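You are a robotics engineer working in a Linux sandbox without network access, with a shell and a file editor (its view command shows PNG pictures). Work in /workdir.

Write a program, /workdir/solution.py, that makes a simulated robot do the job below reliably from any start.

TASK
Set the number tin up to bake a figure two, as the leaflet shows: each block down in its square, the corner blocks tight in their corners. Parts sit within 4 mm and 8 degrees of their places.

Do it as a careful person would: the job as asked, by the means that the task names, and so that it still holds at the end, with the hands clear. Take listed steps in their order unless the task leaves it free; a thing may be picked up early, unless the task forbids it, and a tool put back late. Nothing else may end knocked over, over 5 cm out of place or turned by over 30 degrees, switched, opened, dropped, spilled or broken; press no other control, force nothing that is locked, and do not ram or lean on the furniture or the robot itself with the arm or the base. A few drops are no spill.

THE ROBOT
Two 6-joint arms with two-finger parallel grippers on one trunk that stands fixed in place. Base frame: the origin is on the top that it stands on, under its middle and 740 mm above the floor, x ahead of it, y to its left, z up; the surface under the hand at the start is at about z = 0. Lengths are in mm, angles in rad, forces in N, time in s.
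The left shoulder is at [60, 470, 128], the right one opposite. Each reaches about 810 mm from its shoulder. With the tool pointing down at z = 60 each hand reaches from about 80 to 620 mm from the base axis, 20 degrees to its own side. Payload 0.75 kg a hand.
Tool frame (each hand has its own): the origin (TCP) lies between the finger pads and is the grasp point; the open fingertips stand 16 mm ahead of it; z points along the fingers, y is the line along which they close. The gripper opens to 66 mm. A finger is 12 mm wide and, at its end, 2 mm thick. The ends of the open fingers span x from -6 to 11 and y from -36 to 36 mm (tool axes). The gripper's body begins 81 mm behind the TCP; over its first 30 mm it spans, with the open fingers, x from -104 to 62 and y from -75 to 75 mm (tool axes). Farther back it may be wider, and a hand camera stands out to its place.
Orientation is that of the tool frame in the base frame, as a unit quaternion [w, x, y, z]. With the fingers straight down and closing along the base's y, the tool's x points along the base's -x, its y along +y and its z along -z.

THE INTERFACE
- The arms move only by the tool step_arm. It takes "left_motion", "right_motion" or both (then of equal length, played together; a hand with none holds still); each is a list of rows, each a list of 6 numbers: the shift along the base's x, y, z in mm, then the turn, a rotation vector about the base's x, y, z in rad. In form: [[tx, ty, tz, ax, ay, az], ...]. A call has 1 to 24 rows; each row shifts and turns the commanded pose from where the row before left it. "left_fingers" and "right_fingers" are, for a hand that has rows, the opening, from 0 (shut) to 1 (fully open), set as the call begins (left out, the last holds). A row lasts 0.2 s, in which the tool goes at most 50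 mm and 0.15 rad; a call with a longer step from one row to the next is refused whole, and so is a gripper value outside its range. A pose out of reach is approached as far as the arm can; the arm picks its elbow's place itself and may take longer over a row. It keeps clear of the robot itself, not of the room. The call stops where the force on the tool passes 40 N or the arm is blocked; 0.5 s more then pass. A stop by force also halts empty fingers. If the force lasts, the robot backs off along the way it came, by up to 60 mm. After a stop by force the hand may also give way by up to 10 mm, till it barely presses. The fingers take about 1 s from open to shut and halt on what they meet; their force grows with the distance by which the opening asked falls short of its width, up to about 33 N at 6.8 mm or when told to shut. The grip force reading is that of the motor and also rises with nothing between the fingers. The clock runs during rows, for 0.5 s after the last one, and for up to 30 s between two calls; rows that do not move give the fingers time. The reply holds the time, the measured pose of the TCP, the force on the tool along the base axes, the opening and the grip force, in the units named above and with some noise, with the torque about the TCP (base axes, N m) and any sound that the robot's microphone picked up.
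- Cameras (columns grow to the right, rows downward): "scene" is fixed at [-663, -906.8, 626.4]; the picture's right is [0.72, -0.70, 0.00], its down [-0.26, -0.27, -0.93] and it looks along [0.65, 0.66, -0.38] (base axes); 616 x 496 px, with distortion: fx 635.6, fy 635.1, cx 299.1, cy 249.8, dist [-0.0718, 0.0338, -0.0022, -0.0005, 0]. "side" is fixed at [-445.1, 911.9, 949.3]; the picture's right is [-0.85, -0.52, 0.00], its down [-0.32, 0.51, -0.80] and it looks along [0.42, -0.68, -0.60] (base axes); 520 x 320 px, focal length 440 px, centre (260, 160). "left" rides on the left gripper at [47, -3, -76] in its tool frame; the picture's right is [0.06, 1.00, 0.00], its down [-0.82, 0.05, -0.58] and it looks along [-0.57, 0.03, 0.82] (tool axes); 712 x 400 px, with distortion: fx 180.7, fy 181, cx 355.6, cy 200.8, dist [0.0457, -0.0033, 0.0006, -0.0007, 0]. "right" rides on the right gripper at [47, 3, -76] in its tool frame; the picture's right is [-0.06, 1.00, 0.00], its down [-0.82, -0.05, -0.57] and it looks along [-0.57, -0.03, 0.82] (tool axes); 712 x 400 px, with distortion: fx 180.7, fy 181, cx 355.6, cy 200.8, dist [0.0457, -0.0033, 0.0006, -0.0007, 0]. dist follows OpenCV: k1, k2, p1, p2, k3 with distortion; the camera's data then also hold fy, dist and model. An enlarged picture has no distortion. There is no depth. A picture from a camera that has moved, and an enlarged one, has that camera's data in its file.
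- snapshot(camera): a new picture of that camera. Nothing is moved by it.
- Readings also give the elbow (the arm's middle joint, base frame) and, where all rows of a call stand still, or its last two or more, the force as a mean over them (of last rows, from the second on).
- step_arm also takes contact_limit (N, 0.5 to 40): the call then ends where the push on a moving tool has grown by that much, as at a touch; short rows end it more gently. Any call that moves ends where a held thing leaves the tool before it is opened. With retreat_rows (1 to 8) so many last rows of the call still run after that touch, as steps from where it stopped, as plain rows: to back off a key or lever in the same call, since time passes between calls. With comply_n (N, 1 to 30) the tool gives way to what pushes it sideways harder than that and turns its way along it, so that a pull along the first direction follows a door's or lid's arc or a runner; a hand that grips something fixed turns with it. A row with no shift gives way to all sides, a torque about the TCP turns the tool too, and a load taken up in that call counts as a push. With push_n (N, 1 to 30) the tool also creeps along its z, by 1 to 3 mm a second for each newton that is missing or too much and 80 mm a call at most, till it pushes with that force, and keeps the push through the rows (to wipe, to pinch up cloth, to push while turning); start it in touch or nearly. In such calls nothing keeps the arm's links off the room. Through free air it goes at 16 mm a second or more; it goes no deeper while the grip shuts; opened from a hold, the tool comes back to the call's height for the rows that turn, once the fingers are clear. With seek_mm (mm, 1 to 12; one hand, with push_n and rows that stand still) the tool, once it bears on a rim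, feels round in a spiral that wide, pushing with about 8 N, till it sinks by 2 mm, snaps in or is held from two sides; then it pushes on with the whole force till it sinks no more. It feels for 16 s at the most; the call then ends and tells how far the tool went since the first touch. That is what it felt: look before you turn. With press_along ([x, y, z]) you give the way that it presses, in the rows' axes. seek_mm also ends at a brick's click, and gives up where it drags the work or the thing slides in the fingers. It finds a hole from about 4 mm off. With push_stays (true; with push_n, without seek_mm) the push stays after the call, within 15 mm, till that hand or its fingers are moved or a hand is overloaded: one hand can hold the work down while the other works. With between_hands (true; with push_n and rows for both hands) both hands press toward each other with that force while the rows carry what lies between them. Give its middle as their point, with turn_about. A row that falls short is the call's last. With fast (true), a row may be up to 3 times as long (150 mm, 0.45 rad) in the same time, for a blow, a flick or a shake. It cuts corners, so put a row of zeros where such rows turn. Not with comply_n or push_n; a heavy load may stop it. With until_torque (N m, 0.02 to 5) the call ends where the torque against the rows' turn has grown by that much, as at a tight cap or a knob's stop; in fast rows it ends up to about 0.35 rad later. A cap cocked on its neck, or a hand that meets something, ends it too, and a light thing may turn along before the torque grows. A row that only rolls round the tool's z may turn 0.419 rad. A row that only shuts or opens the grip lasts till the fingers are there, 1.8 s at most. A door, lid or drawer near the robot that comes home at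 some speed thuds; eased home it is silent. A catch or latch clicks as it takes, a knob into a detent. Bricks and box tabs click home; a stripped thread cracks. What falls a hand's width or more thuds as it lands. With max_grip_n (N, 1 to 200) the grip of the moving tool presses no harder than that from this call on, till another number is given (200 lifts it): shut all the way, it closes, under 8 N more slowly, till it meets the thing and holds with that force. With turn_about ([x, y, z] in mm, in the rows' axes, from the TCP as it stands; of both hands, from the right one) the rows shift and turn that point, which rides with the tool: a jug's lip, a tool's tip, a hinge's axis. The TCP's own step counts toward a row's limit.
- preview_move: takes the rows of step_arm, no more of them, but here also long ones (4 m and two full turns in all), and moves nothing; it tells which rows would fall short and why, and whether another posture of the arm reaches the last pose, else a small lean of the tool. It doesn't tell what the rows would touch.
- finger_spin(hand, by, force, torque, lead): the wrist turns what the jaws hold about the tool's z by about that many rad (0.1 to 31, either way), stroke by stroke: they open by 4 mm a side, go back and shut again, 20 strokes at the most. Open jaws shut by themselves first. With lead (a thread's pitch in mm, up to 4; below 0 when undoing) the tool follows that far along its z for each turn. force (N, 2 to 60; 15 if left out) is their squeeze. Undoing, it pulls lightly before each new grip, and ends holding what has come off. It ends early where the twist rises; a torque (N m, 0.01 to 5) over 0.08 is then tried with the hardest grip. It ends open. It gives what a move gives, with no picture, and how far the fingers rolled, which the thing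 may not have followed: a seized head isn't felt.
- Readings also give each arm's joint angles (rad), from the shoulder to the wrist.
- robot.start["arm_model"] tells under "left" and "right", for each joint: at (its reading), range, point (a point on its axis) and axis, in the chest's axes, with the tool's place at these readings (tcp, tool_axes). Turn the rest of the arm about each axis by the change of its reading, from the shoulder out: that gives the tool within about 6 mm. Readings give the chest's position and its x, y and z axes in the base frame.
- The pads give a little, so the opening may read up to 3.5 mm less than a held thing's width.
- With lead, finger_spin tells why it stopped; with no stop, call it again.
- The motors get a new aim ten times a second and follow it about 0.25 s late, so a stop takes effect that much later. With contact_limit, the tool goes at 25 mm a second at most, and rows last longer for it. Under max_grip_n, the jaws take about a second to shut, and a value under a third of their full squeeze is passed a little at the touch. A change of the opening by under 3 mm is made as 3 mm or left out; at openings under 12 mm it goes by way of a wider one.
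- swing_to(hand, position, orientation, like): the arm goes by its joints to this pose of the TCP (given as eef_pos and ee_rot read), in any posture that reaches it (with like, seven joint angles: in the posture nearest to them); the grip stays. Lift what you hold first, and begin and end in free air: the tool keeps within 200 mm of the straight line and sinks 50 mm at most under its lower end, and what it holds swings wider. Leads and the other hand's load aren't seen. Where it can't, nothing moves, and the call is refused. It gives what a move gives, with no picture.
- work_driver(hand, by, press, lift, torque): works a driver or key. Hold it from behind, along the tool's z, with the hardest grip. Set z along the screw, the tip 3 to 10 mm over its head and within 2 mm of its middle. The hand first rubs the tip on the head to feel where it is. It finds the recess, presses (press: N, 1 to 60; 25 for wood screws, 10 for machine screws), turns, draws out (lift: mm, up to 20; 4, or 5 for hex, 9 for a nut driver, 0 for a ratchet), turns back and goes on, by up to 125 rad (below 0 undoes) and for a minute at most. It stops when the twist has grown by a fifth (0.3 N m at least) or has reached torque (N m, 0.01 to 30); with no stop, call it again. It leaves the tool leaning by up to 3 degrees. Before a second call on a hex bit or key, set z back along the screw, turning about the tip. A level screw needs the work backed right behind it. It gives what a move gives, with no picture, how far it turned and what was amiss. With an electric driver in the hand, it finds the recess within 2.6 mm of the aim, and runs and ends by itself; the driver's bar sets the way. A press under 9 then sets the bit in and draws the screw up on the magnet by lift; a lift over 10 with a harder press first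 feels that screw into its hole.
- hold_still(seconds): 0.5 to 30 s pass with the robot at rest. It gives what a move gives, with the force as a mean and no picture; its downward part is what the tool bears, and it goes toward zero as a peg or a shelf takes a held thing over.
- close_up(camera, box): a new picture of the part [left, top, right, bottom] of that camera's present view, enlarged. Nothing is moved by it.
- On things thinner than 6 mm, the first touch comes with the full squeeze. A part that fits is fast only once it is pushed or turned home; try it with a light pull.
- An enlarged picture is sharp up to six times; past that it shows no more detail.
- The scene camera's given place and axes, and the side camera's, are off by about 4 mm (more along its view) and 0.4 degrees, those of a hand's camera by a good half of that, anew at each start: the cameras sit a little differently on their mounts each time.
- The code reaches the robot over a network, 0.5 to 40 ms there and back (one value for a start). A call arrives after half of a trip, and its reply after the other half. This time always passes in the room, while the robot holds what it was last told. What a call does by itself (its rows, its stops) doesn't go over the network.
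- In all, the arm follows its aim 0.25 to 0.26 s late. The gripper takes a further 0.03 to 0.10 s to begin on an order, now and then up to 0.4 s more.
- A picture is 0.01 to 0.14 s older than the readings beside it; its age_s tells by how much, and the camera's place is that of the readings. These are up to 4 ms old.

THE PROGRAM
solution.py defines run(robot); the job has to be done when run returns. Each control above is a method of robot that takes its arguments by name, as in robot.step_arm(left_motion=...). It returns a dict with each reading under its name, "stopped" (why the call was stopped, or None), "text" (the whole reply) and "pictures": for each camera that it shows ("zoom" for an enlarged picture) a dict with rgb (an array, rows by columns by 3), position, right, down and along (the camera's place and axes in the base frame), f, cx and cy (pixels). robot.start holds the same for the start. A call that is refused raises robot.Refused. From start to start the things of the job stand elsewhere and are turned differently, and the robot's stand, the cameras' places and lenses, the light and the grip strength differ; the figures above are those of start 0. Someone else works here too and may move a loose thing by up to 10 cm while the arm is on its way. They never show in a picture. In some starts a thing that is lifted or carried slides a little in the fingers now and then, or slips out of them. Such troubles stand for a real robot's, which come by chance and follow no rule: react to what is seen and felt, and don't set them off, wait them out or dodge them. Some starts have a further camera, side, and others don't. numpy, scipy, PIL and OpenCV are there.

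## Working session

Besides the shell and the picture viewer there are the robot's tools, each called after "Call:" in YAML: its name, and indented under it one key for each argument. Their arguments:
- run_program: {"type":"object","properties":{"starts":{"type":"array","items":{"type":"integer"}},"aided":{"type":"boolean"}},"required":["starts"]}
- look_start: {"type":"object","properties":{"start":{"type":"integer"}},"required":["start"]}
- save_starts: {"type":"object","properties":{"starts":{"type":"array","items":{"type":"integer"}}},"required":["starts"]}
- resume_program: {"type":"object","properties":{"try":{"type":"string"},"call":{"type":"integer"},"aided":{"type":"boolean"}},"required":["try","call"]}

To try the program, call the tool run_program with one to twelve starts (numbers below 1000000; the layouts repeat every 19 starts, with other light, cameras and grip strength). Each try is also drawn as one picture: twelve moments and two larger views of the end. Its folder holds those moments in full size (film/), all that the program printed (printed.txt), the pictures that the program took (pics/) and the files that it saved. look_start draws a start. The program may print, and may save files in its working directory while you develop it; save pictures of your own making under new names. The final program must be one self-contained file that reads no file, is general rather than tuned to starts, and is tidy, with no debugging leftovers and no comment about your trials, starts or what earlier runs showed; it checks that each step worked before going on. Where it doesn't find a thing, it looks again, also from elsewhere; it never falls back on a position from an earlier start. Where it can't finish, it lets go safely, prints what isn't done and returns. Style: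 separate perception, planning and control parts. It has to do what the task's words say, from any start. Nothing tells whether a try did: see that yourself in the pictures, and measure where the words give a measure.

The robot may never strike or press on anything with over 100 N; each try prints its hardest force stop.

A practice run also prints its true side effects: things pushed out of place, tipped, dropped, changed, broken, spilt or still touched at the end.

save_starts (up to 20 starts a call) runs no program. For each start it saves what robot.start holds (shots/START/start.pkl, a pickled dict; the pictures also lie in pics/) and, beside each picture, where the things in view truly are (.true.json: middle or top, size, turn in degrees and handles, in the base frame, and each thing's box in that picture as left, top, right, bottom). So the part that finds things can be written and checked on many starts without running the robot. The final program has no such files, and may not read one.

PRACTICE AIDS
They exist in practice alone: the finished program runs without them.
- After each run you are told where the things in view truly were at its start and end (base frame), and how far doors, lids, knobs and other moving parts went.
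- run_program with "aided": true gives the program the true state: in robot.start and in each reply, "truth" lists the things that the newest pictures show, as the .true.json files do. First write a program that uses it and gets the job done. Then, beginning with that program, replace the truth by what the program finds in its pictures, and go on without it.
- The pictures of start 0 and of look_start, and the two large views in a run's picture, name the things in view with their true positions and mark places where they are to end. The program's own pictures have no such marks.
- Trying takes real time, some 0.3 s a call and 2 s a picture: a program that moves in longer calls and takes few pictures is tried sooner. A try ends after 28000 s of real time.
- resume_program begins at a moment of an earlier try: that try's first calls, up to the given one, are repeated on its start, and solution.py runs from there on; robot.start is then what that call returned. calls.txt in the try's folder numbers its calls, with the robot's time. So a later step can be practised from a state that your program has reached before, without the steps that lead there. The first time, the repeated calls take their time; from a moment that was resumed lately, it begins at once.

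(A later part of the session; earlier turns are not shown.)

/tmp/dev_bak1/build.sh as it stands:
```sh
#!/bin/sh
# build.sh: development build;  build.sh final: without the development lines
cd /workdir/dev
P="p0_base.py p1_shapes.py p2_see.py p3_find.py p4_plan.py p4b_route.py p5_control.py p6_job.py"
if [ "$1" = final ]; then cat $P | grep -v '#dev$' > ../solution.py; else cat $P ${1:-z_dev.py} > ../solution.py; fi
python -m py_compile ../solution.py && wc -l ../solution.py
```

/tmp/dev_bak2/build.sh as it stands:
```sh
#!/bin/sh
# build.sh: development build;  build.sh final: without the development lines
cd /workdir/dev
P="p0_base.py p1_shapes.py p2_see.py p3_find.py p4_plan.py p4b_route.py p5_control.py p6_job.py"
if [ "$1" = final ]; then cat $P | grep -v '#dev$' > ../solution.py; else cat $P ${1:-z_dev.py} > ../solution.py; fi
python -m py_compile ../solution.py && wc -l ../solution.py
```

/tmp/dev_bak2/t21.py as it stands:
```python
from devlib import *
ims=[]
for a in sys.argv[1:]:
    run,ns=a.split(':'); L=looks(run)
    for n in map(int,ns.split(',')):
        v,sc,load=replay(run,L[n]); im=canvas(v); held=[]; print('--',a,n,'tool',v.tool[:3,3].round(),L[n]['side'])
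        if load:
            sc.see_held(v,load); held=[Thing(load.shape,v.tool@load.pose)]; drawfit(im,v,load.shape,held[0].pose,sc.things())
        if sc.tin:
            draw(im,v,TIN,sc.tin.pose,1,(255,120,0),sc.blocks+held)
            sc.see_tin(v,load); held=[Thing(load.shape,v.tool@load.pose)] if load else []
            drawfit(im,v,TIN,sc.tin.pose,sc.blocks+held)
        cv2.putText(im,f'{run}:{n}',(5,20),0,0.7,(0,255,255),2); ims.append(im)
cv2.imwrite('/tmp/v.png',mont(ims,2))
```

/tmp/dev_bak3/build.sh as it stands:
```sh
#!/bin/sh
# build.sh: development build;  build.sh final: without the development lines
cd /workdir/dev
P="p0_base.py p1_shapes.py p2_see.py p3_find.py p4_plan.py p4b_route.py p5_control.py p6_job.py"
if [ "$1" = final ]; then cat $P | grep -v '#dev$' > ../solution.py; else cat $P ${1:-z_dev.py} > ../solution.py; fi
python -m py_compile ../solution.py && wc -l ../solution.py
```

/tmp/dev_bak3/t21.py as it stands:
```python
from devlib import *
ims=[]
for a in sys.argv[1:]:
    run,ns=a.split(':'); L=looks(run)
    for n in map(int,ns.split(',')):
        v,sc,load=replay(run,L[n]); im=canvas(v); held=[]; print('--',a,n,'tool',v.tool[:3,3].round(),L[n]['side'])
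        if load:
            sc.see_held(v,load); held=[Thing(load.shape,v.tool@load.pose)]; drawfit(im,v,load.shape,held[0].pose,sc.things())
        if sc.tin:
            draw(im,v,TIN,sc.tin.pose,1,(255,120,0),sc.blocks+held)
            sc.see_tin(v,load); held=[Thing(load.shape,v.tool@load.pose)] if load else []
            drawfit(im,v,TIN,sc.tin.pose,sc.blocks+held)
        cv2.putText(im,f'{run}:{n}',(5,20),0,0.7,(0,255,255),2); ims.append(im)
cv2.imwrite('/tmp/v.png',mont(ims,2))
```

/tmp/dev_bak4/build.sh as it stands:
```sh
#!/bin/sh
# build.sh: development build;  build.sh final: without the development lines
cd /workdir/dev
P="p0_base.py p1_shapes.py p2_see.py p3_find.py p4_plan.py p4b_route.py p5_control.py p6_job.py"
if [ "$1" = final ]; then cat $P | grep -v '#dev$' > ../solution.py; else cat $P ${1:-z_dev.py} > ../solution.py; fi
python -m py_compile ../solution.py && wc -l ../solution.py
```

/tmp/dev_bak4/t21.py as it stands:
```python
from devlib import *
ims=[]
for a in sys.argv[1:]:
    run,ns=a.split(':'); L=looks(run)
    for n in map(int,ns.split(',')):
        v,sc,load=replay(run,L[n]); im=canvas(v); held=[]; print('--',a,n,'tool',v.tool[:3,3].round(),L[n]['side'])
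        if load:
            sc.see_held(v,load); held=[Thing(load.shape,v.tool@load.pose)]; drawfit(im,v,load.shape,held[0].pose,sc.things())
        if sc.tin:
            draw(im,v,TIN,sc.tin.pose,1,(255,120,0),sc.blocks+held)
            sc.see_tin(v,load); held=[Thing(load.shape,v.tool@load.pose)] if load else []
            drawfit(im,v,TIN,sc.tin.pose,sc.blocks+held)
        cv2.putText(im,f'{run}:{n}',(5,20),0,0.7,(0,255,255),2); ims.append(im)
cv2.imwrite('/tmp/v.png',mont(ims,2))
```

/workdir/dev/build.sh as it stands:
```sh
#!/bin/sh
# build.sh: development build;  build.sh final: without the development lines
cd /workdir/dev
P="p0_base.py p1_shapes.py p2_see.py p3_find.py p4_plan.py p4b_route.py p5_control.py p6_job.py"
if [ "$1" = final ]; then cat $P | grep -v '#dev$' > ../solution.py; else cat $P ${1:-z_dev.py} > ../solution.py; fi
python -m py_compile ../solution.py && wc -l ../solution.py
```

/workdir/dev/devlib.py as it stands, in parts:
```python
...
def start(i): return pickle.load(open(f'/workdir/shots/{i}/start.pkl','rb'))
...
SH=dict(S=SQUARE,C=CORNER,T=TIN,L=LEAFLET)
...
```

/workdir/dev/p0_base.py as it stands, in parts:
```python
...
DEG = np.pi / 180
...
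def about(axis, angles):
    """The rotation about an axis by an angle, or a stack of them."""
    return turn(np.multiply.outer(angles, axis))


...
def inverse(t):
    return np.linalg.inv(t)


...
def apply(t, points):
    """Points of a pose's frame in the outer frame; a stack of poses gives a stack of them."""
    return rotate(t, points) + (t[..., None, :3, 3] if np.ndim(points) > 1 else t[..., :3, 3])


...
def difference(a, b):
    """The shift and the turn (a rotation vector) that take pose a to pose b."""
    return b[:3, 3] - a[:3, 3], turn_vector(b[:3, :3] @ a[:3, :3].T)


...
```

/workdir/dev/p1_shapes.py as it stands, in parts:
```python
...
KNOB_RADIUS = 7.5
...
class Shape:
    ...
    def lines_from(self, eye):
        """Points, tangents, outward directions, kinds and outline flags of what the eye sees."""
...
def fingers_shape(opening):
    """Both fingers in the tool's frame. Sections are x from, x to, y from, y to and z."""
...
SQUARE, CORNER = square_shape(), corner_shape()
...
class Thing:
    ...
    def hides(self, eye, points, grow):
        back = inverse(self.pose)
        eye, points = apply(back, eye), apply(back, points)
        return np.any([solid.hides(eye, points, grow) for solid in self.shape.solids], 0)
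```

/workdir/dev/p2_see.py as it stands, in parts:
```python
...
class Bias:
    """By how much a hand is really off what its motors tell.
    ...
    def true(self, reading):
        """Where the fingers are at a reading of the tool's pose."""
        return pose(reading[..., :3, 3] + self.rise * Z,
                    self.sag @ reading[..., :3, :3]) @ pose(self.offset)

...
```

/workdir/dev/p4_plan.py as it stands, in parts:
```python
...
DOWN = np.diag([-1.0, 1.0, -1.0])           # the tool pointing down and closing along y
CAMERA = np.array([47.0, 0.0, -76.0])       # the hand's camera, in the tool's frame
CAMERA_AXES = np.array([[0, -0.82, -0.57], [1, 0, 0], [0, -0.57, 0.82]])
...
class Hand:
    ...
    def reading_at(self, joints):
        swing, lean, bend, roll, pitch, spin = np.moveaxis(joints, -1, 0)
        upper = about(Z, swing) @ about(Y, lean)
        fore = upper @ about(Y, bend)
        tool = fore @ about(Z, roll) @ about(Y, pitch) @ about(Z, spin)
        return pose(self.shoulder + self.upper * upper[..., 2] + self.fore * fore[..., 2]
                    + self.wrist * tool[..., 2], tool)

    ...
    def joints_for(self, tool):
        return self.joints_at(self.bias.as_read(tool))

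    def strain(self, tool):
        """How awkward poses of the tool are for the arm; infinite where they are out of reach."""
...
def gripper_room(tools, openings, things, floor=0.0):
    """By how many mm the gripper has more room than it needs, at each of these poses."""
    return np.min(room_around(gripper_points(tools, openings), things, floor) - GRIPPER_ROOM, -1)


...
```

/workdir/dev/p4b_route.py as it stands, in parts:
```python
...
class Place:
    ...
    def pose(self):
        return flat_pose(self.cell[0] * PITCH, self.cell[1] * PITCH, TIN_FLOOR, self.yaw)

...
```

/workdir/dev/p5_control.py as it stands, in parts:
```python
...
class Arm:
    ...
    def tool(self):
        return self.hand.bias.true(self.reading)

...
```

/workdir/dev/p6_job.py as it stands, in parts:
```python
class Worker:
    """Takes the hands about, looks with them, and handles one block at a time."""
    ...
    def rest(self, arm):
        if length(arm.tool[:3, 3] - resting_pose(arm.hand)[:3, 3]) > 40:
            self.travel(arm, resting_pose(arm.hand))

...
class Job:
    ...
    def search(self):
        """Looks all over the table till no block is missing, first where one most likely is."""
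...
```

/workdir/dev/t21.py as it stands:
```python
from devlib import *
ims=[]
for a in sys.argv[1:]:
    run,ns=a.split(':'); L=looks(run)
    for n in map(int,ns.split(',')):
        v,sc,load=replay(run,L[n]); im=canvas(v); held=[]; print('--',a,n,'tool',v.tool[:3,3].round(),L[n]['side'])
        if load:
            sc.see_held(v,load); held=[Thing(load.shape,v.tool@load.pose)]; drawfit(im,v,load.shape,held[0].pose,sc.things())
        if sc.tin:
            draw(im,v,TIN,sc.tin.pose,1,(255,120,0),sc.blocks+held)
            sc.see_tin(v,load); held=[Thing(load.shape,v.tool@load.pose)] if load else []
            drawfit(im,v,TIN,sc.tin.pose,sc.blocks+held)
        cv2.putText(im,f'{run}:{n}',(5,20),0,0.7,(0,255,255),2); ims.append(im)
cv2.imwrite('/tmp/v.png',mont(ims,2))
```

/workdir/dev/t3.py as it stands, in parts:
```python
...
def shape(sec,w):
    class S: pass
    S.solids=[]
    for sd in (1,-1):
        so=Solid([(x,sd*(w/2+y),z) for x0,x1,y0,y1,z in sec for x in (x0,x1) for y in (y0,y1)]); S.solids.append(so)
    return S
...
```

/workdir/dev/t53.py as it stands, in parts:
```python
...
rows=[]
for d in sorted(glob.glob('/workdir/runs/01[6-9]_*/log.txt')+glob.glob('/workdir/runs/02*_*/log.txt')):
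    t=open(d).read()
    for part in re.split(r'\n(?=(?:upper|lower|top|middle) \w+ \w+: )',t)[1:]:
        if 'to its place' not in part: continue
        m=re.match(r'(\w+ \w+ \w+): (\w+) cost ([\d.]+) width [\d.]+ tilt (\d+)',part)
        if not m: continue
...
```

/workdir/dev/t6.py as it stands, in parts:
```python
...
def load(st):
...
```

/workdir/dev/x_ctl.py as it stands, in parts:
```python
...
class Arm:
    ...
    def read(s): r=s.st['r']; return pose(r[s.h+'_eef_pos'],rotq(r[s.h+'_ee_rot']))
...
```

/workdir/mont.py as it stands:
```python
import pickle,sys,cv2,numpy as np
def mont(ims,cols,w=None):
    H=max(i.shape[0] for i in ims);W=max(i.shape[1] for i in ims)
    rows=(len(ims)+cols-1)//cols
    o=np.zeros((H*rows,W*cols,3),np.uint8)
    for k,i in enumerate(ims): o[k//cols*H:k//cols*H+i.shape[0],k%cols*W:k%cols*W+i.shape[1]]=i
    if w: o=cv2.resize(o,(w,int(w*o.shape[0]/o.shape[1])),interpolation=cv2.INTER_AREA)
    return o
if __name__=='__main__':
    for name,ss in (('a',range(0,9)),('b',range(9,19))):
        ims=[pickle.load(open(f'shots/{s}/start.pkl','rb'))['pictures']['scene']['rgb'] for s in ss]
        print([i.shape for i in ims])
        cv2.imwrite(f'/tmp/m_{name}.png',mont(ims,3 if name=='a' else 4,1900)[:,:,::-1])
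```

```bash
cd /workdir/dev; sed -n '/^class View/,$p' p2_see.py
```

```text
class View:
    """A picture of a hand's camera, with where the hand and its fingers were."""

    def __init__(self, picture, reading, opening, bias, white=None):
        axes = np.c_[picture["right"], picture["down"], picture["along"]]
        camera = pose(picture["position"], Rotation.from_matrix(axes).as_matrix())
        self.mount = inverse(reading) @ camera
        self.reading, self.opening, self.bias = reading, opening, bias
        self.focal = np.array([picture["f"], picture.get("fy", picture["f"])])
        self.centre = np.array([picture["cx"], picture["cy"]])
        self.distortion = picture.get("dist")
        self.rgb = np.asarray(picture["rgb"], np.float32)
        self.size = np.array(self.rgb.shape[1::-1])
        self.white = self.find_white() if white is None else white
        self.locate()

    def locate(self):
        """Places tool and camera by what is now known of the hand's bias."""
        self.tool = self.bias.true(self.reading)
        self.camera = self.tool @ pose(-self.bias.offset) @ self.mount
        self.eye = self.camera[:3, 3]
        self.fingers = Thing(fingers_shape(round(self.opening)), self.tool)
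        self.free = ~self.cover([self.fingers], round(self.focal[0] / 60))

    def find_white(self):
        """The colour that grey things have in this picture."""
        colours = self.rgb[::3, ::3].reshape(-1, 3) + 1
        light = colours.mean(1)
        plain = (np.ptp(colours, axis=1) < 0.25 * light) & (light > 60) & (light < 240)
        return np.median(colours[plain] / light[plain, None], 0) if plain.any() else np.ones(3)

    @cached_property
    def tint(self):
        """Above 0 where the picture is pink, below 0 where it is teal."""
        red, green, _ = cv2.split(cv2.GaussianBlur(self.rgb / self.white, (0, 0), 0.8))
        return ((red - green) / (red + green + 30)).astype(np.float32)

    @cached_property
    def vivid(self):
        """The pixels that can show nothing grey."""
        return np.abs(self.tint) > 2.5 * TINT_LIMIT

    @cached_property
    def brightness(self):
        return cv2.GaussianBlur(self.rgb, (0, 0), 1.0).max(2)

    @cached_property
    def edge_distances(self):
        """For each direction, how many pixels away the nearest edge of that direction is."""
        smooth = cv2.GaussianBlur(self.rgb, (0, 0), 1.0)
        across, down = cv2.Sobel(smooth, -1, 1, 0), cv2.Sobel(smooth, -1, 0, 1)
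        edges = cv2.Canny(across.astype(np.int16), down.astype(np.int16), 10, 22, L2gradient=True)
        slope = np.arctan2(2 * dot(across, down), dot(across, across) - dot(down, down)) / 2
        step = np.pi / DIRECTIONS
        return np.array([cv2.distanceTransform(
            np.uint8((edges == 0) | (np.abs(wrap(slope + np.pi / 2 - i * step, np.pi)) > step)),
            cv2.DIST_L2, 3) for i in range(DIRECTIONS)])

    def project(self, points):
        local = (points - self.eye) @ self.camera[:3, :3]
        flat = local[..., :2] / np.maximum(local[..., 2:], 1e-3)
        if self.distortion is not None:
            k1, k2, p1, p2, _ = self.distortion
            x, y = flat[..., 0], flat[..., 1]
            r = np.minimum(x * x + y * y, 6.5)
            gain = 1 + k1 * r + k2 * r * r
            flat = np.stack([x * gain + 2 * p1 * x * y + p2 * (r + 2 * x * x),
                             y * gain + 2 * p2 * x * y + p1 * (r + 2 * y * y)], -1)
        return flat * self.focal + self.centre

    def scale(self, point):
        """Pixels to the mm at a point."""
        return self.focal[0] / max((point - self.eye) @ self.camera[:3, 2], 30.0)

    def frames(self, pixels, margin=3):
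        return np.all((pixels >= margin) & (pixels < self.size - 1 - margin), -1)

    def cells(self, pixels):
        """The rows and columns to look pixels up with."""
        whole = np.clip(pixels + 0.5, 0, self.size - 1).astype(int)
        return whole[..., 1], whole[..., 0]

    def sees(self, points, obstacles=()):
        seen = self.frames(self.project(points))
        for thing in (self.fingers, *obstacles):
            if seen.any():
                seen[seen] = ~thing.hides(self.eye, points[seen], 1.0 if thing is self.fingers else 0.3)
        return seen

    def would_show(self, points, obstacles):
        """Whether a block at each of these points would be near enough and in full view."""
        clear = np.all([self.sees(points + 30 * way) for way in compass(4)], 0)
        return clear & self.sees(points, obstacles) & (length(points - self.eye) < 500)

    def cover(self, things, grow=0):
        """The pixels that these things take up, with a margin of so many more."""
        mask = np.zeros(self.size[::-1], np.uint8)
        for thing in things:
            for solid in thing.shape.solids:
                points = apply(thing.pose, solid.wire)
                points = points[(points - self.eye) @ self.camera[:3, 2] > 5]
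                if len(points) > 2:
                    pixels = np.clip(self.project(points), -20000, 20000).round().astype(np.int32)
                    cv2.fillConvexPoly(mask, cv2.convexHull(pixels), 1)
        return cv2.dilate(mask, np.ones((2 * grow + 1,) * 2, np.uint8)) > 0


@dataclass
class Fit:
    """A thing's pose as a picture shows it."""
    pose: np.ndarray
    hits: int           # line points that lie on a line of the picture
    support: float      # their share of those that should show

    @property
    def merit(self):
        return self.hits * self.support


@dataclass
class Matches:
    """Points on a shape's lines, and where across those lines a picture has them."""
    points: np.ndarray
    across: np.ndarray      # directions in the picture
    gaps: np.ndarray        # pixels along those
    found: np.ndarray
    weights: np.ndarray     # less on lines that are seen end on or lie in the dark
    reach: np.ndarray       # pixels that were searched

    def __add__(self, other):
        return Matches(*map(np.concatenate, zip(astuple(self), astuple(other)))) if other else self


def match_lines(view, shape, at, obstacles, reach):
    """Looks across each line of a shape at this pose, reach mm far, for its picture."""
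    lines = shape.lines_from(apply(inverse(at), view.eye))
    points = apply(at, lines[0])
    seen = view.frames(view.project(points)) if obstacles is None else view.sees(points, obstacles)
    if shape is TIN:
        seen &= ~view.vivid[view.cells(view.project(points))] & ((lines[3] != RIM) | (reach < 2.3))
    if not seen.any():
        return None
    points, (_, tangents, outward, kinds, outline) = points[seen], (a[seen] for a in lines)
    pixels, scale = view.project(points), view.scale(points.mean(0))
    run = (view.project(points + 0.3 * rotate(at, tangents)) - pixels) / 0.3
    along = unit(run)
    across = along[:, ::-1] * (-1, 1)
    inward = dot(view.project(points + 0.3 * rotate(at, outward)) - pixels, across) < 0
    across[inward] *= -1

    soft = (kinds == EDGE) & ~outline
    reach = np.maximum(2.0, scale * np.where(soft, max(reach, SOFT_EDGE), reach))
    step = 0.5 if reach.max() < 7 else 1.0
    rims = kinds == RIM         # the light streaks on them are wiped out, gleam pixels to each side
    gleam = 1.3 * view.scale(points[rims].mean(0)) if rims.any() else 0
    span = np.ceil(reach.max() + 4 + gleam)
    offsets = np.arange(-span, span + 0.1, step)
    track = pixels[:, None] + across[:, None] * offsets[:, None]
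    colours = np.mean([sample(view.rgb, track + side * along[:, None]) for side in (-1, 0, 1)], 0)
    colours[rims] = grey_opening(colours[rims], (1, 2 * round(gleam / step) + 1, 1))
    slopes = gaussian_filter1d(colours, 0.9 / step, 1, order=1) / step
    response = np.where(np.isin(kinds, (SHADE, RIM))[:, None], slopes.mean(2), length(slopes) / 1.5)
    ridges, width = kinds == RIDGE, max(1.1, 0.6 * scale) / step
    response[ridges] = -gaussian_filter1d(colours[ridges].mean(2), width, 1, order=2) * width ** 2
    found, favour = response > 1.5, 1
    if isinstance(shape, BlockShape):
        response = np.sqrt(response)
        tints = shape.tint * sample(view.tint, track)
        fading = -gaussian_filter1d(np.clip(tints, 0, 2.5 * TINT_LIMIT), 1.2 / step, 1, order=1) / step
        favour = 1 + 100 * (outline & (reach > 3))[:, None] * np.maximum(fading, 0) / np.maximum(response, 1)
        # An outline lies where the block's colour ends, not beyond a dark gap.
        colour = gaussian_filter1d(shape.tint * (colours / view.white) @ (1, -1, 0), 0.7 / step, 1)
        kept = np.roll(colour / np.maximum(np.maximum.accumulate(colour, 1), 4), round(2 / step), 1)
        kept = np.where(outline[:, None], np.clip(kept / 0.6, 0, 1), 1)
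        favour = favour * kept
        found &= np.roll(tints > TINT_LIMIT / 2, round(2 / step), 1) & (kept > 0.2)
    found &= (response >= np.roll(response, 1, 1)) & (response >= np.roll(response, -1, 1))
    distance = offsets / reach[:, None]
    worth = np.where(found & (np.abs(distance) <= 1), response * favour, 0)
    rows, best = np.arange(len(points)), np.argmax(worth * np.exp(-0.5 * distance ** 2), 1)
    before, peak, after = (response[rows, best + i] for i in (-1, 0, 1))
    between = np.clip(0.5 * (before - after) / np.minimum(before - 2 * peak + after, -1e-6), -1, 1)
    found = worth[rows, best] > 0
    lit = found | (sample(view.brightness, track[:, np.abs(offsets) <= 4]).max(1) > DARK)
    weights = np.clip(length(run) / scale, 0.2, 1) * np.where(lit, 1, 0.2)
    return Matches(points, across, offsets[best] + step * between, found, weights, reach)


def fit_shape(view, shape, guess, obstacles, reach, leeway, riders=()):
    """Moves a shape from a guessed pose till its lines lie on those of the picture.

    reach (mm) is how far the lines are first looked for. leeway tells how far the guess may
    be off: in mm along, and in rad about, the base's three axes. With obstacles None, not
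    even the fingers count as hiding anything. riders are things in the shape's frame that
    go along with it and help with their lines.
    """
    at, stiffness = guess, np.diag(1 / np.asarray(leeway, float) ** 2)
    middle = shape.points.mean(0)
    for stage in (*(reach * 0.6 ** np.arange(np.log(1.2 / reach) / np.log(0.6))), 1.0, 0.8):
        aboard = [Thing(rider.shape, at @ rider.pose) for rider in riders]
        lines = own = match_lines(view, shape, at, obstacles + aboard if aboard else obstacles, stage)
        if own is None:
            return Fit(at, 0, 0.0)
        for rider in aboard:
            others = [Thing(shape, at), *obstacles, *(other for other in aboard if other is not rider)]
            lines = lines + match_lines(view, rider.shape, rider.pose, others, stage)
        pivot = apply(at, middle)
        pixels, slack = view.project(lines.points), lines.reach / 4
        pull = np.stack([dot(view.project(lines.points + 0.1 * axis) - pixels, lines.across)
                         for axis in np.eye(3)], -1) / 0.1
        rows = np.c_[pull, np.cross(lines.points - pivot, pull)]
        moved = np.r_[pivot - apply(guess, middle), difference(guess, at)[1]]
        misses = lines.gaps / 2
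        for _ in range(6):
            weights = lines.found * lines.weights / (slack ** 2 + misses ** 2) / 2
            change = np.linalg.solve(rows.T @ (rows * weights[:, None]) + stiffness,
                                     rows.T @ (weights * lines.gaps) - stiffness @ moved)
            misses = lines.gaps - rows @ change
        at = shifted(turned(at, change[3:], pivot), change[:3])
    hits = own.weights @ (own.found & (np.abs(misses) < 2 * slack)[:len(own.found)])
    return Fit(at, round(hits), hits / own.weights.sum())


def line_scores(view, shape, poses, blocked, tolerance, every=4):
    """For each pose, how many line points have an edge of the picture near, and how many show."""
    points, tangents = shape.points[::every], shape.tangents[::every]
    near, showing = np.zeros((2, len(poses)))
    for i in range(0, len(poses), 2000):
        some = poses[i:i + 2000]
        eyes = np.einsum("nji,nj->ni", some[:, :3, :3], view.eye - some[:, :3, 3])
        pixels = view.project(apply(some, points))
        run = view.project(apply(some, points + tangents)) - pixels
        direction = np.round(np.arctan2(run[..., 1], run[..., 0]) * DIRECTIONS / np.pi).astype(int)
        cells = view.cells(pixels)
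        shows = shape.facing(eyes)[0][:, ::every] & view.frames(pixels) & ~blocked[cells]
        limit = max(2.0, tolerance * view.scale(some[:, :3, 3].mean(0)))
        distance = view.edge_distances[(direction % DIRECTIONS, *cells)]
        near[i:i + 2000] = np.sum(shows * np.maximum(1 - distance / limit, 0), 1)
        showing[i:i + 2000] = shows.sum(1)
    return near, showing


def best_apart(poses, scores, points, count, apart):
    """The best poses, of which no two put all the points within so many mm of each other."""
    order = np.argsort(-scores)[:4000]
    placed, chosen = apply(poses[order], points), []
    while len(order) and len(chosen) < count:
        chosen.append(poses[order[0]])
        far = length(placed - placed[0]).max(1) > apart
        order, placed = order[far], placed[far]
    return chosen


def find_flat(view, shape, places, yaws, obstacles, tolerance, leeway):
    """Searches for a thing that stands level on the table at one of these places."""
    spots = np.c_[places, np.zeros(len(places))]
    poses = pose(spots[:, None], about(Z, yaws)[None]).reshape(-1, 4, 4)
    blocked = ~view.free | view.vivid | view.cover(obstacles)
    near, showing = line_scores(view, shape, poses, blocked, tolerance, len(shape.points) // 100)
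    guesses = best_apart(poses, near / (showing + 20), shape.corners, 8, 2 * tolerance)
    fits = [fit_shape(view, shape, guess, obstacles, 2 * tolerance, leeway) for guess in guesses]
    return polished(view, shape, best_fit(fits), obstacles, leeway)


def best_fit(fits):
    return max(fits, key=lambda fit: fit.merit)


def polished(view, shape, fit, obstacles, leeway):
    """A fit made anew from where it ended, for as long as that makes it better."""
    while (again := fit_shape(view, shape, fit.pose, obstacles, 6, leeway)).merit > 1.03 * fit.merit:
        fit = again
    return fit
```

```bash
cd /workdir/dev; cat > t54.py <<'E'
from devlib import *
import re
def lis(tool,thing,others,w,lo):
    eye = apply(tool, CAMERA)
    points, tangents, *_ = thing.shape.lines_from(apply(inverse(thing.pose), eye))
    points = apply(thing.pose, points)
    right, down, along = ((apply(inverse(tool), points) - CAMERA) @ CAMERA_AXES).T
    seen = (np.abs(right) < w * along) & (down < lo*along) & (down > -1.05 * along)
    for other in (Thing(fingers_shape(2 * KNOB_RADIUS), tool), *others):
        seen[seen] = ~other.hides(eye, points[seen], 0.5)
    level = tangents[seen, :2]
    return np.linalg.eigvalsh(level.T @ level).round().astype(int).tolist()
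for d in sorted(glob.glob('/workdir/runs/019_*/log.txt')+glob.glob('/workdir/runs/02*_*/log.txt')):
    t=open(d).read(); L={l['n']:l for l in pickle.load(open(d[:-3]+'pkl','rb'))[0]}
    for part in re.split(r'\n(?=(?:upper|lower|top|middle) \w+ \w+: )',t)[1:]:
        if 'to its place' not in part or 'corner' not in part[:22]: continue
        body=part[part.index('to its place'):]
        if float(re.search('cost ([\d.]+)',part).group(1))<6: continue
        out=[]
        for n,h,z in re.findall(r'\[pic (\d+)\](?:(?!\[pic).)*?tin hits (\d+)(?:(?!\[pic).)*?   z (\d+):',body,re.S):
            l=L[int(n)]
            if not l['load'] or z not in('98','60','4') or z in [o[0] for o in out]: continue
            b=Bias(); b.sag,b.rise,b.offset=l['bias']; tool=b.true(l['reading'])
            T=[Thing(SH[k],p) for k,p,_ in l['things']]; tin=T[0]; oth=[x for x in T[1:]]+[Thing(CORNER,tool@l['load'][1])]
            out.append((z,int(h),lis(tool,tin,oth,.95,0),lis(tool,tin,oth,1.7,1.0)))
        print(d.split('/')[3][9:],part[:36].replace(' corner','').replace('cost ',''),*[f'z{o[0]} h{o[1]} {o[2]}{o[3]}'.replace(', ',',') for o in out])
E
python t54.py 2>&1 | grep -v Warn
```

```text
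  if float(re.search('cost ([\d.]+)',part).group(1))<6: continue
1001 top left: right 10.0 wid z98 h49 [26,35][26,35] z60 h51 [21,34][21,38] z4 h34 [24,33][38,42]
1001 middle left: right 7.6 w z98 h152 [53,87][75,87] z60 h117 [49,85][85,86] z4 h74 [30,49][50,86]
1002 top left: left 6.0 width z98 h117 [41,84][41,84] z60 h102 [47,70][47,70] z4 h63 [31,50][54,57]
1003 top left: right 6.8 widt z98 h70 [35,48][35,48] z60 h70 [31,38][31,43] z4 h52 [27,38][47,54]
1004 middle left: right 6.6 w z98 h129 [64,100][79,100] z60 h119 [47,93][80,96] z4 h63 [27,50][56,68]
1005 top left: right 6.4 widt z98 h88 [32,48][32,48] z60 h62 [29,38][29,41] z4 h60 [31,36][44,58]
1006 top left: right 6.5 widt z98 h74 [34,46][34,46] z60 h65 [28,36][28,40] z4 h56 [30,36][44,55]
123 middle left: right 8.1 w z98 h133 [69,99][80,100] z60 h126 [59,87][79,95] z4 h72 [31,48][46,67]
2014 top left: right 10.7 wid z98 h43 [29,38][29,38] z60 h45 [23,31][23,34] z4 h34 [24,33][39,44]
2014 middle left: right 7.7 w z98 h122 [62,98][77,98] z60 h118 [45,93][78,96] z4 h60 [29,48][56,66]
2015 middle left: right 9.9 w z98 h86 [29,85][39,86] z60 h77 [28,75][53,82] z4 h55 [21,48][39,68]
2016 top left: left 9.6 width z98 h73 [30,59][33,59] z60 h72 [30,44][41,45] z4 h34 [21,26][28,33]
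2016 middle left: left 14.6 w z98 h328 [164,180][164,182] z60 h261 [142,152][156,170] z4 h184 [98,113][135,138]
2017 top left: left 9.7 width z98 h334 [142,186][156,197] z60 h292 [127,153][143,180] z4 h150 [45,103][120,130]
2017 top right: right 8.9 wid z98 h108 [49,80][56,124] z60 h71 [18,62][42,111] z4 h41 [24,28][57,77]
2018 top left: left 6.4 width z98 h117 [55,73][55,73] z60 h86 [39,55][39,65] z4 h63 [32,32][33,51]
2018 top right: right 9.2 wid z98 h172 [83,120][146,162] z60 h165 [80,97][135,154] z4 h116 [52,74][101,104]
2018 middle left: left 10.0 w z98 h232 [127,151][132,174] z60 h223 [106,162][108,187] z4 h139 [64,108][65,178]
2019 top left: left 9.1 width z98 h100 [55,65][65,103] z60 h94 [51,56][66,92] z4 h30 [21,36][58,59]
2021 top left: left 9.8 width z98 h67 [29,38][29,38] z60 h59 [22,35][22,40] z4 h46 [28,36][45,55]
2021 top right: right 9.1 wid z98 h207 [100,126][166,174] z60 h201 [98,106][148,173] z4 h134 [53,78][82,114]
2021 middle left: left 6.0 wi z98 h243 [86,158][114,172] z60 h195 [68,131][88,159] z4 h112 [50,80][68,109]
2022 top left: right 6.1 widt z98 h120 [39,66][39,68] z60 h92 [41,52][42,56] z4 h64 [30,41][51,61]
2023 top left: right 9.7 widt z98 h55 [17,39][17,44] z60 h43 [25,40][25,53]
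2023 top left: right 11.6 wid z98 h51 [13,37][13,42] z60 h42 [18,33][18,45] z4 h43 [29,33][39,73]
2023 middle left: right 7.6 w z98 h149 [62,93][85,93] z60 h125 [46,83][84,85] z4 h87 [29,56][49,91]
2025 middle left: right 11.0  z98 h54 [27,86][37,88] z60 h75 [30,76][56,82] z4 h56 [22,50][41,69]
2026 top left: right 6.5 widt z98 h91 [35,51][35,51] z60 h69 [31,35][31,40] z4 h49 [30,36][45,58]
```

```bash
cd /workdir/dev; for r in 020_start2014 020_start2026 016_start126; do echo == $r; grep -B16 "tin is not where" /workdir/runs/$r/log.txt | grep -v "seat \|worths\|held" | cut -c1-130 | sed 's/  */ /g'; done
```

```text
== 020_start2014
 grasp miss [0.7 0.3 0.4]
 width 13.3
 [pic 144]
 to its place
 [pic 146]
 tin near hits 17 support 0.32 doubt 1.00
 tin hits 43 support 0.93 moved [ 21.7 -21.4 -3.5] [ 0.8 -1.7 -4.2]
 z 98: off aim [-24.4 28.9 -0.5] [-1. 1.9 3.8]
 [pic 148]
 tin near hits 10 support 0.24 doubt 0.27
 tin hits 30 support 0.57 moved [26.6 6.7 -3.3] [-1.4 0.4 -0.9]
Trying again: the tin is not where it was.
== 020_start2026
 tin hits 53 support 0.89 moved [-0.8 -0.3 -0.2] [0.1 0.1 0.5]
 z 16: off aim [ 0.3 -1.1 2.4] [ 0.2 0.1 -0.5]
 [pic 181]
 tin near hits 43 support 0.69 doubt 0.45
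 tin hits 43 support 0.69 moved [ 0.1 -0.1 -2.7] [-0.3 0.2 -0.7]
 z 10: off aim [0.4 0.2 2.6] [-0.1 -0.4 0.4]
 settled [-1.8 -0.2 -0.6]
 pressed [-0.5 -0.8 0.5]
 [pic 187]
 tin near hits 38 support 0.63 doubt 0.05
 tin hits 38 support 0.63 moved [ 0.2 -0.3 0.1] [0. 0. 0.]
Trying again: the tin is not where it was.
== 016_start126
 corner at [ 371. -161. 35.] worth 0.18 moved [ 1.7 -1. -6.6] [-0.7 -1.8 2.4]
 unseen corner [ 375. -161. 30.] tilt 2 shown 1.00 again True
 [pic 142]
 corner at [ 375. -161. 30.] worth 0.80 moved [-0. 0.5 -0.4] [ 0.3 -0. 0. ]
 [pic 144]
 corner at [ 375. -161. 29.] worth 0.73 moved [ 0.2 1.1 -0.3] [-0. -0.4 0.4]
 grasp miss [0.6 0.7 0.1]
 width 13.6
 [pic 147]
 to its place
 [pic 150]
 tin near hits 33 support 0.44 doubt 1.00
 tin hits 53 support 0.71 moved [-15.5 2.9 5.4] [-0.6 -0.1 4.2]
Trying again: the tin is not where it was.
```

```bash
cd /workdir/dev; python t21.py 020_start2014:146,148 020_start2026:181,187 016_start126:150 020_start2016:160 2>&1 | sed 's/  */ /g' | grep -v "worths\|held" | tail -22
```

```text
-- 020_start2014:146,148 146 tool [370. 95. 164.] right
 tin near hits 17 support 0.32 doubt 1.00
 tin hits 43 support 0.93 moved [ 21.7 -21.4 -3.5] [ 0.8 -1.7 -4.2]
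-- 020_start2014:146,148 148 tool [396. 64. 127.] right
 tin near hits 10 support 0.24 doubt 0.27
 tin hits 30 support 0.57 moved [26.6 6.7 -3.3] [-1.4 0.4 -0.9]
-- 020_start2026:181,187 181 tool [379. 78. 78.] right
 tin near hits 43 support 0.69 doubt 0.45
 tin hits 43 support 0.69 moved [ 0.1 -0.1 -2.7] [-0.3 0.2 -0.7]
-- 020_start2026:181,187 187 tool [380. 80. 73.] right
 tin near hits 38 support 0.63 doubt 0.05
 tin hits 38 support 0.63 moved [ 0.2 -0.3 0.1] [0. 0. 0.]
-- 016_start126:150 150 tool [373. 47. 167.] right
 tin near hits 34 support 0.44 doubt 1.00
 tin hits 55 support 0.73 moved [-15.3 2.5 6.6] [-0.2 0.6 4.4]
Traceback (most recent call last):
 File "/workdir/dev/t21.py", line 6, in <module>
KeyError: 160
```

View /tmp/v.png

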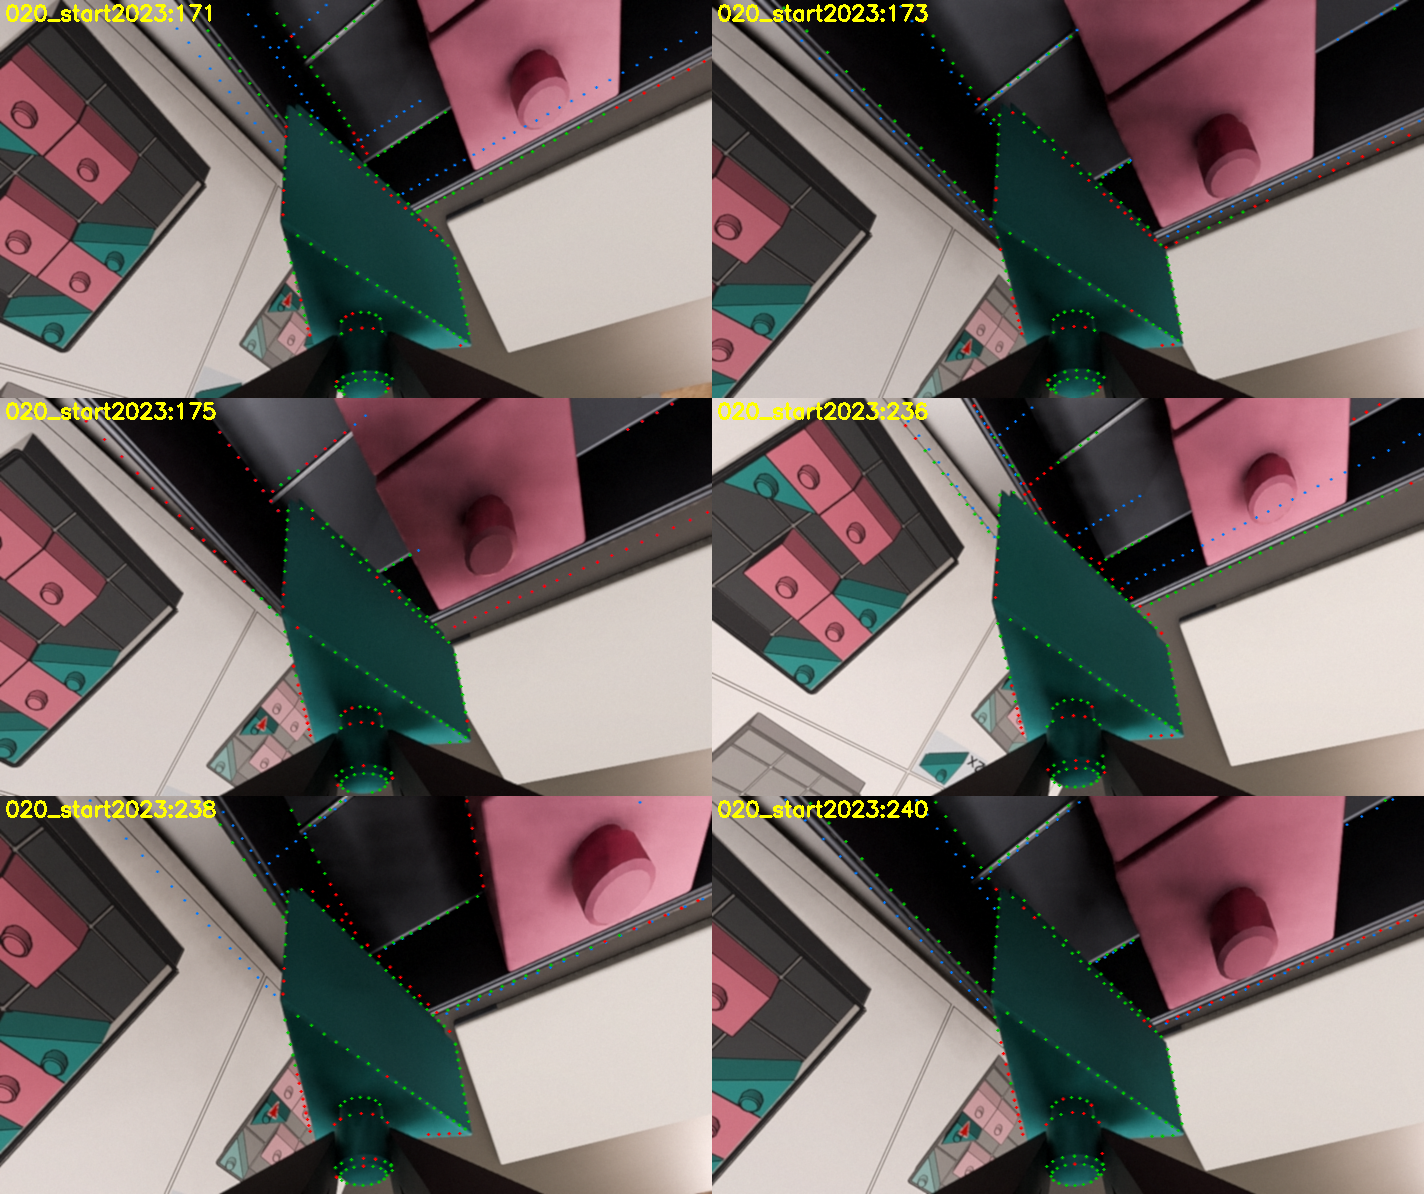

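```bash
cd /workdir/dev; python t21.py 020_start2014:146,148 020_start2026:187 016_start126:150 2>&1 | tail -1
```

```text
      tin hits 55 support 0.73 moved [-15.3   2.5   6.6] [-0.2  0.6  4.4]
```

View /tmp/v.png

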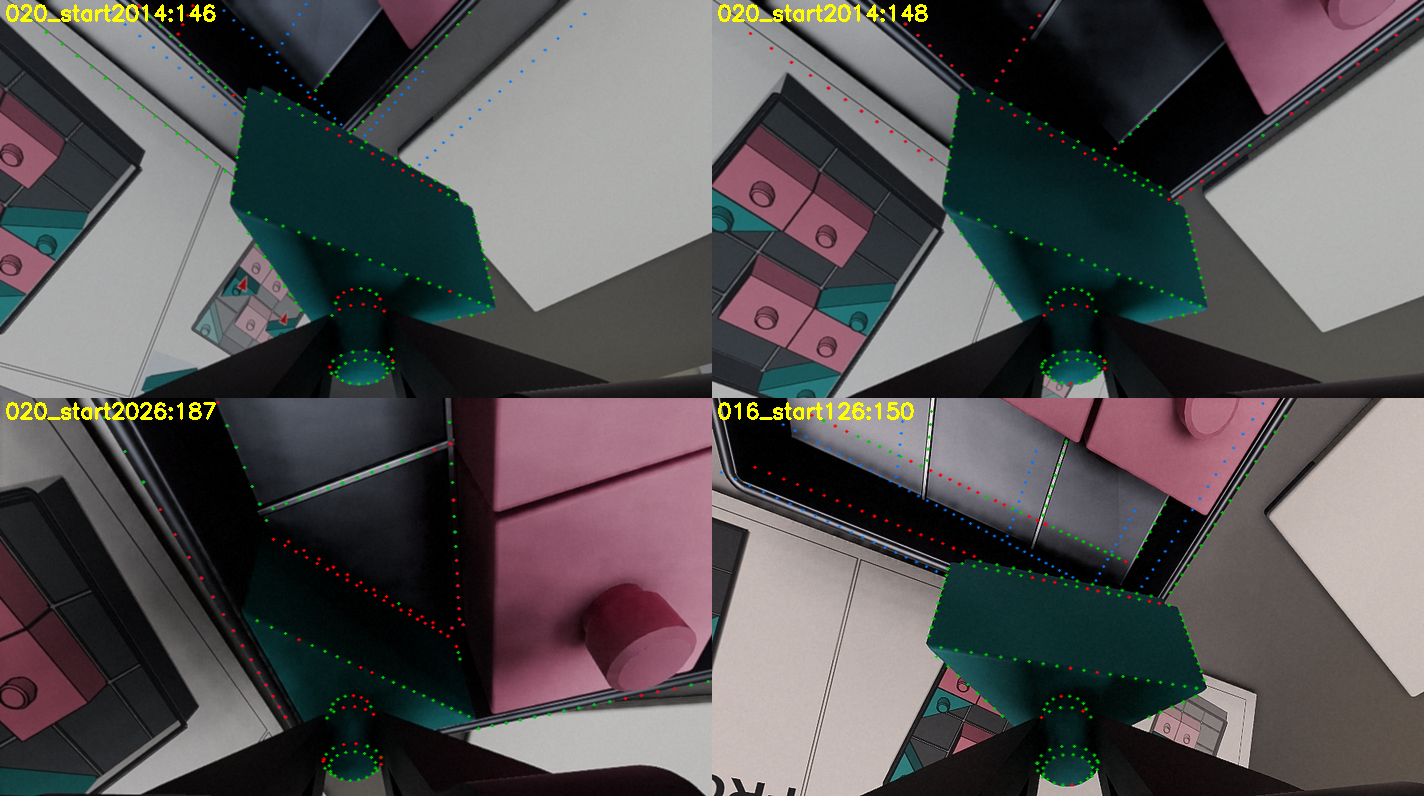

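```bash
cd /workdir/dev; cp -r /workdir/dev /tmp/dev_bak5; cat > z_prev.py <<'E'

import pickle, re, time
def run(robot):
    w=Worker(robot); seed=int(abs(robot.start['right_eef_pos'][0])*1000)%9973; rng=np.random.default_rng(seed)
    fix=w.scene.fixtures; out=[]; t0=time.time(); shown=0
    for arm in w.arms.values(): w.rest(arm)
    for k in range(1300):
        hand=w.hands[k%2]; arm=w.arms[hand]; o=hand.outward[1]
        while True:
            n=200
            if k%6<4:
                a=rng.uniform(-1.0,1.9,n)*-o; r=rng.uniform(90,260,n); P=np.c_[60+r*np.cos(a),470*o+r*np.sin(a),rng.uniform(15,200,n)]
            else: P=np.c_[rng.uniform(20,330,n),rng.uniform(-300,250,n)*o,rng.uniform(15,200,n)]
            R=about(Z,rng.uniform(0,7,n))@about(Y,rng.uniform(0,65,n)*DEG)@about(Z,rng.uniform(0,7,n))@DOWN
            T=pose(P,R); ok=np.isfinite(hand.strain(T))&(gripper_room(T,38.0,fix)>0)
            if ok.any(): T=T[ok][0]; break
        way=np.linspace(arm.wanted,hand.joints_for(T),24)
        s=np.r_[0,1-(1-np.arange(1,24)/23)**1.7]; way=arm.wanted+s[:,None]*(hand.joints_for(T)-arm.wanted)
        poses=hand.reading_at(way); rows=[np.r_[difference(a,b)].tolist() for a,b in zip(poses,poses[1:])]
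        try: r=robot.preview_move(**{hand.side+'_motion':rows})
        except robot.Refused as e: out.append((hand.side,way,'REFUSED '+str(e))); continue
        out.append((hand.side,way,r['text']))
        if k<1 or ('short' in r['text'] and shown<1): print(r['text'][:700]); shown+=k>0
        if time.time()-t0>1200: break
    pickle.dump((robot.start['arm_model'],out),open('prev.pkl','wb')); print(len(out),time.time()-t0)
E
./build.sh z_prev.py
```

```text
2229 ../solution.py
```

Call:
run_program:
  starts: [3,4]
  aided: true

```text
start 3: the program ran to its end; ended at 26 s after 1302 calls; force stops 0; side effects: none; picture: runs/021_start3/film.png
truly, at the start (base frame, mm): number tin middle [325.0, 75.0, 25.0], turned -90.0 degrees; square tin block middle [235.0, 390.0, 41.0], turned 7.0 degrees; square tin block middle [280.0, 207.0, 41.0], turned -180.0 degrees; square tin block middle [333.0, 327.0, 41.0], turned 91.0 degrees; square tin block middle [438.0, 326.0, 40.0], turned 52.0 degrees; corner tin block middle [282.0, -107.0, 41.0], turned -90.0 degrees; corner tin block middle [238.0, -295.0, 33.0], turned -48.0 degrees; corner tin block middle [378.0, -107.0, 41.0], turned 95.0 degrees; corner tin block middle [378.0, -203.0, 41.0], turned -175.0 degrees; corner block board middle [330.0, -155.0, 4.0], turned -90.0 degrees; square block board middle [330.0, 305.0, 4.0], turned -90.0 degrees; number tin leaflet middle [598.0, 71.0, 133.0], turned -92.0 degrees
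truly, at the end (base frame, mm): number tin middle [325.0, 75.0, 25.0], turned -90.0 degrees; square tin block middle [235.0, 390.0, 41.0], turned 7.0 degrees; square tin block middle [280.0, 207.0, 41.0], turned -180.0 degrees; square tin block middle [333.0, 327.0, 41.0], turned 91.0 degrees; square tin block middle [438.0, 326.0, 40.0], turned 52.0 degrees; corner tin block middle [282.0, -107.0, 41.0], turned -90.0 degrees; corner tin block middle [238.0, -295.0, 33.0], turned -48.0 degrees; corner tin block middle [378.0, -107.0, 41.0], turned 95.0 degrees; corner tin block middle [378.0, -203.0, 41.0], turned -175.0 degrees; square block board middle [330.0, 305.0, 4.0], turned -90.0 degrees; corner block board middle [330.0, -155.0, 4.0], turned -90.0 degrees
every row is in reach
left hand would fall short: row 17, 18, 19, 20, 21, 22, 23 (row 17: the arm would meet the robot's body; short by 6.0 mm and 0.087 rad; no clear posture reaches the last pose from here)
1300 332.0766751766205

start 4: the program ran to its end; ended at 40 s after 1302 calls; force stops 0; side effects: none; picture: runs/021_start4/film.png
truly, at the start (base frame, mm): number tin middle [330.0, 95.0, 25.0], turned -88.0 degrees; square tin block middle [313.0, 314.0, 41.0], turned 166.0 degrees; square tin block middle [311.0, 238.0, 41.0], turned 88.0 degrees; square tin block middle [444.0, 394.0, 38.0], turned -103.0 degrees; square tin block middle [386.0, 271.0, 41.0], turned -176.0 degrees; corner tin block middle [304.0, -49.0, 41.0], turned 88.0 degrees; corner tin block middle [258.0, -233.0, 41.0], turned 130.0 degrees; corner tin block middle [412.0, -107.0, 41.0], turned -59.0 degrees; corner tin block middle [417.0, -233.0, 41.0], turned -98.0 degrees; corner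 block board middle [330.0, -155.0, 4.0], turned -90.0 degrees; square block board middle [330.0, 305.0, 4.0], turned -90.0 degrees; number tin leaflet middle [595.0, 109.0, 133.0], turned -91.0 degrees
truly, at the end (base frame, mm): number tin middle [330.0, 95.0, 25.0], turned -88.0 degrees; square tin block middle [313.0, 314.0, 41.0], turned 166.0 degrees; square tin block middle [311.0, 238.0, 41.0], turned 88.0 degrees; square tin block middle [444.0, 394.0, 38.0], turned -103.0 degrees; square tin block middle [386.0, 271.0, 41.0], turned -176.0 degrees; corner tin block middle [304.0, -49.0, 41.0], turned 88.0 degrees; corner tin block middle [258.0, -233.0, 41.0], turned 130.0 degrees; corner tin block middle [412.0, -107.0, 41.0], turned -59.0 degrees; corner tin block middle [417.0, -233.0, 41.0], turned -98.0 degrees; square block board middle [330.0, 305.0, 4.0], turned -90.0 degrees; corner block board middle [330.0, -155.0, 4.0], turned -90.0 degrees
every row is in reach
right hand would fall short: row 16, 17, 18, 19, 20, 21, 22 (row 16: the arm would meet the robot's body; short by 5.0 mm and 0.017 rad; no clear posture reaches the last pose from here)
1300 344.21784567832947
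```

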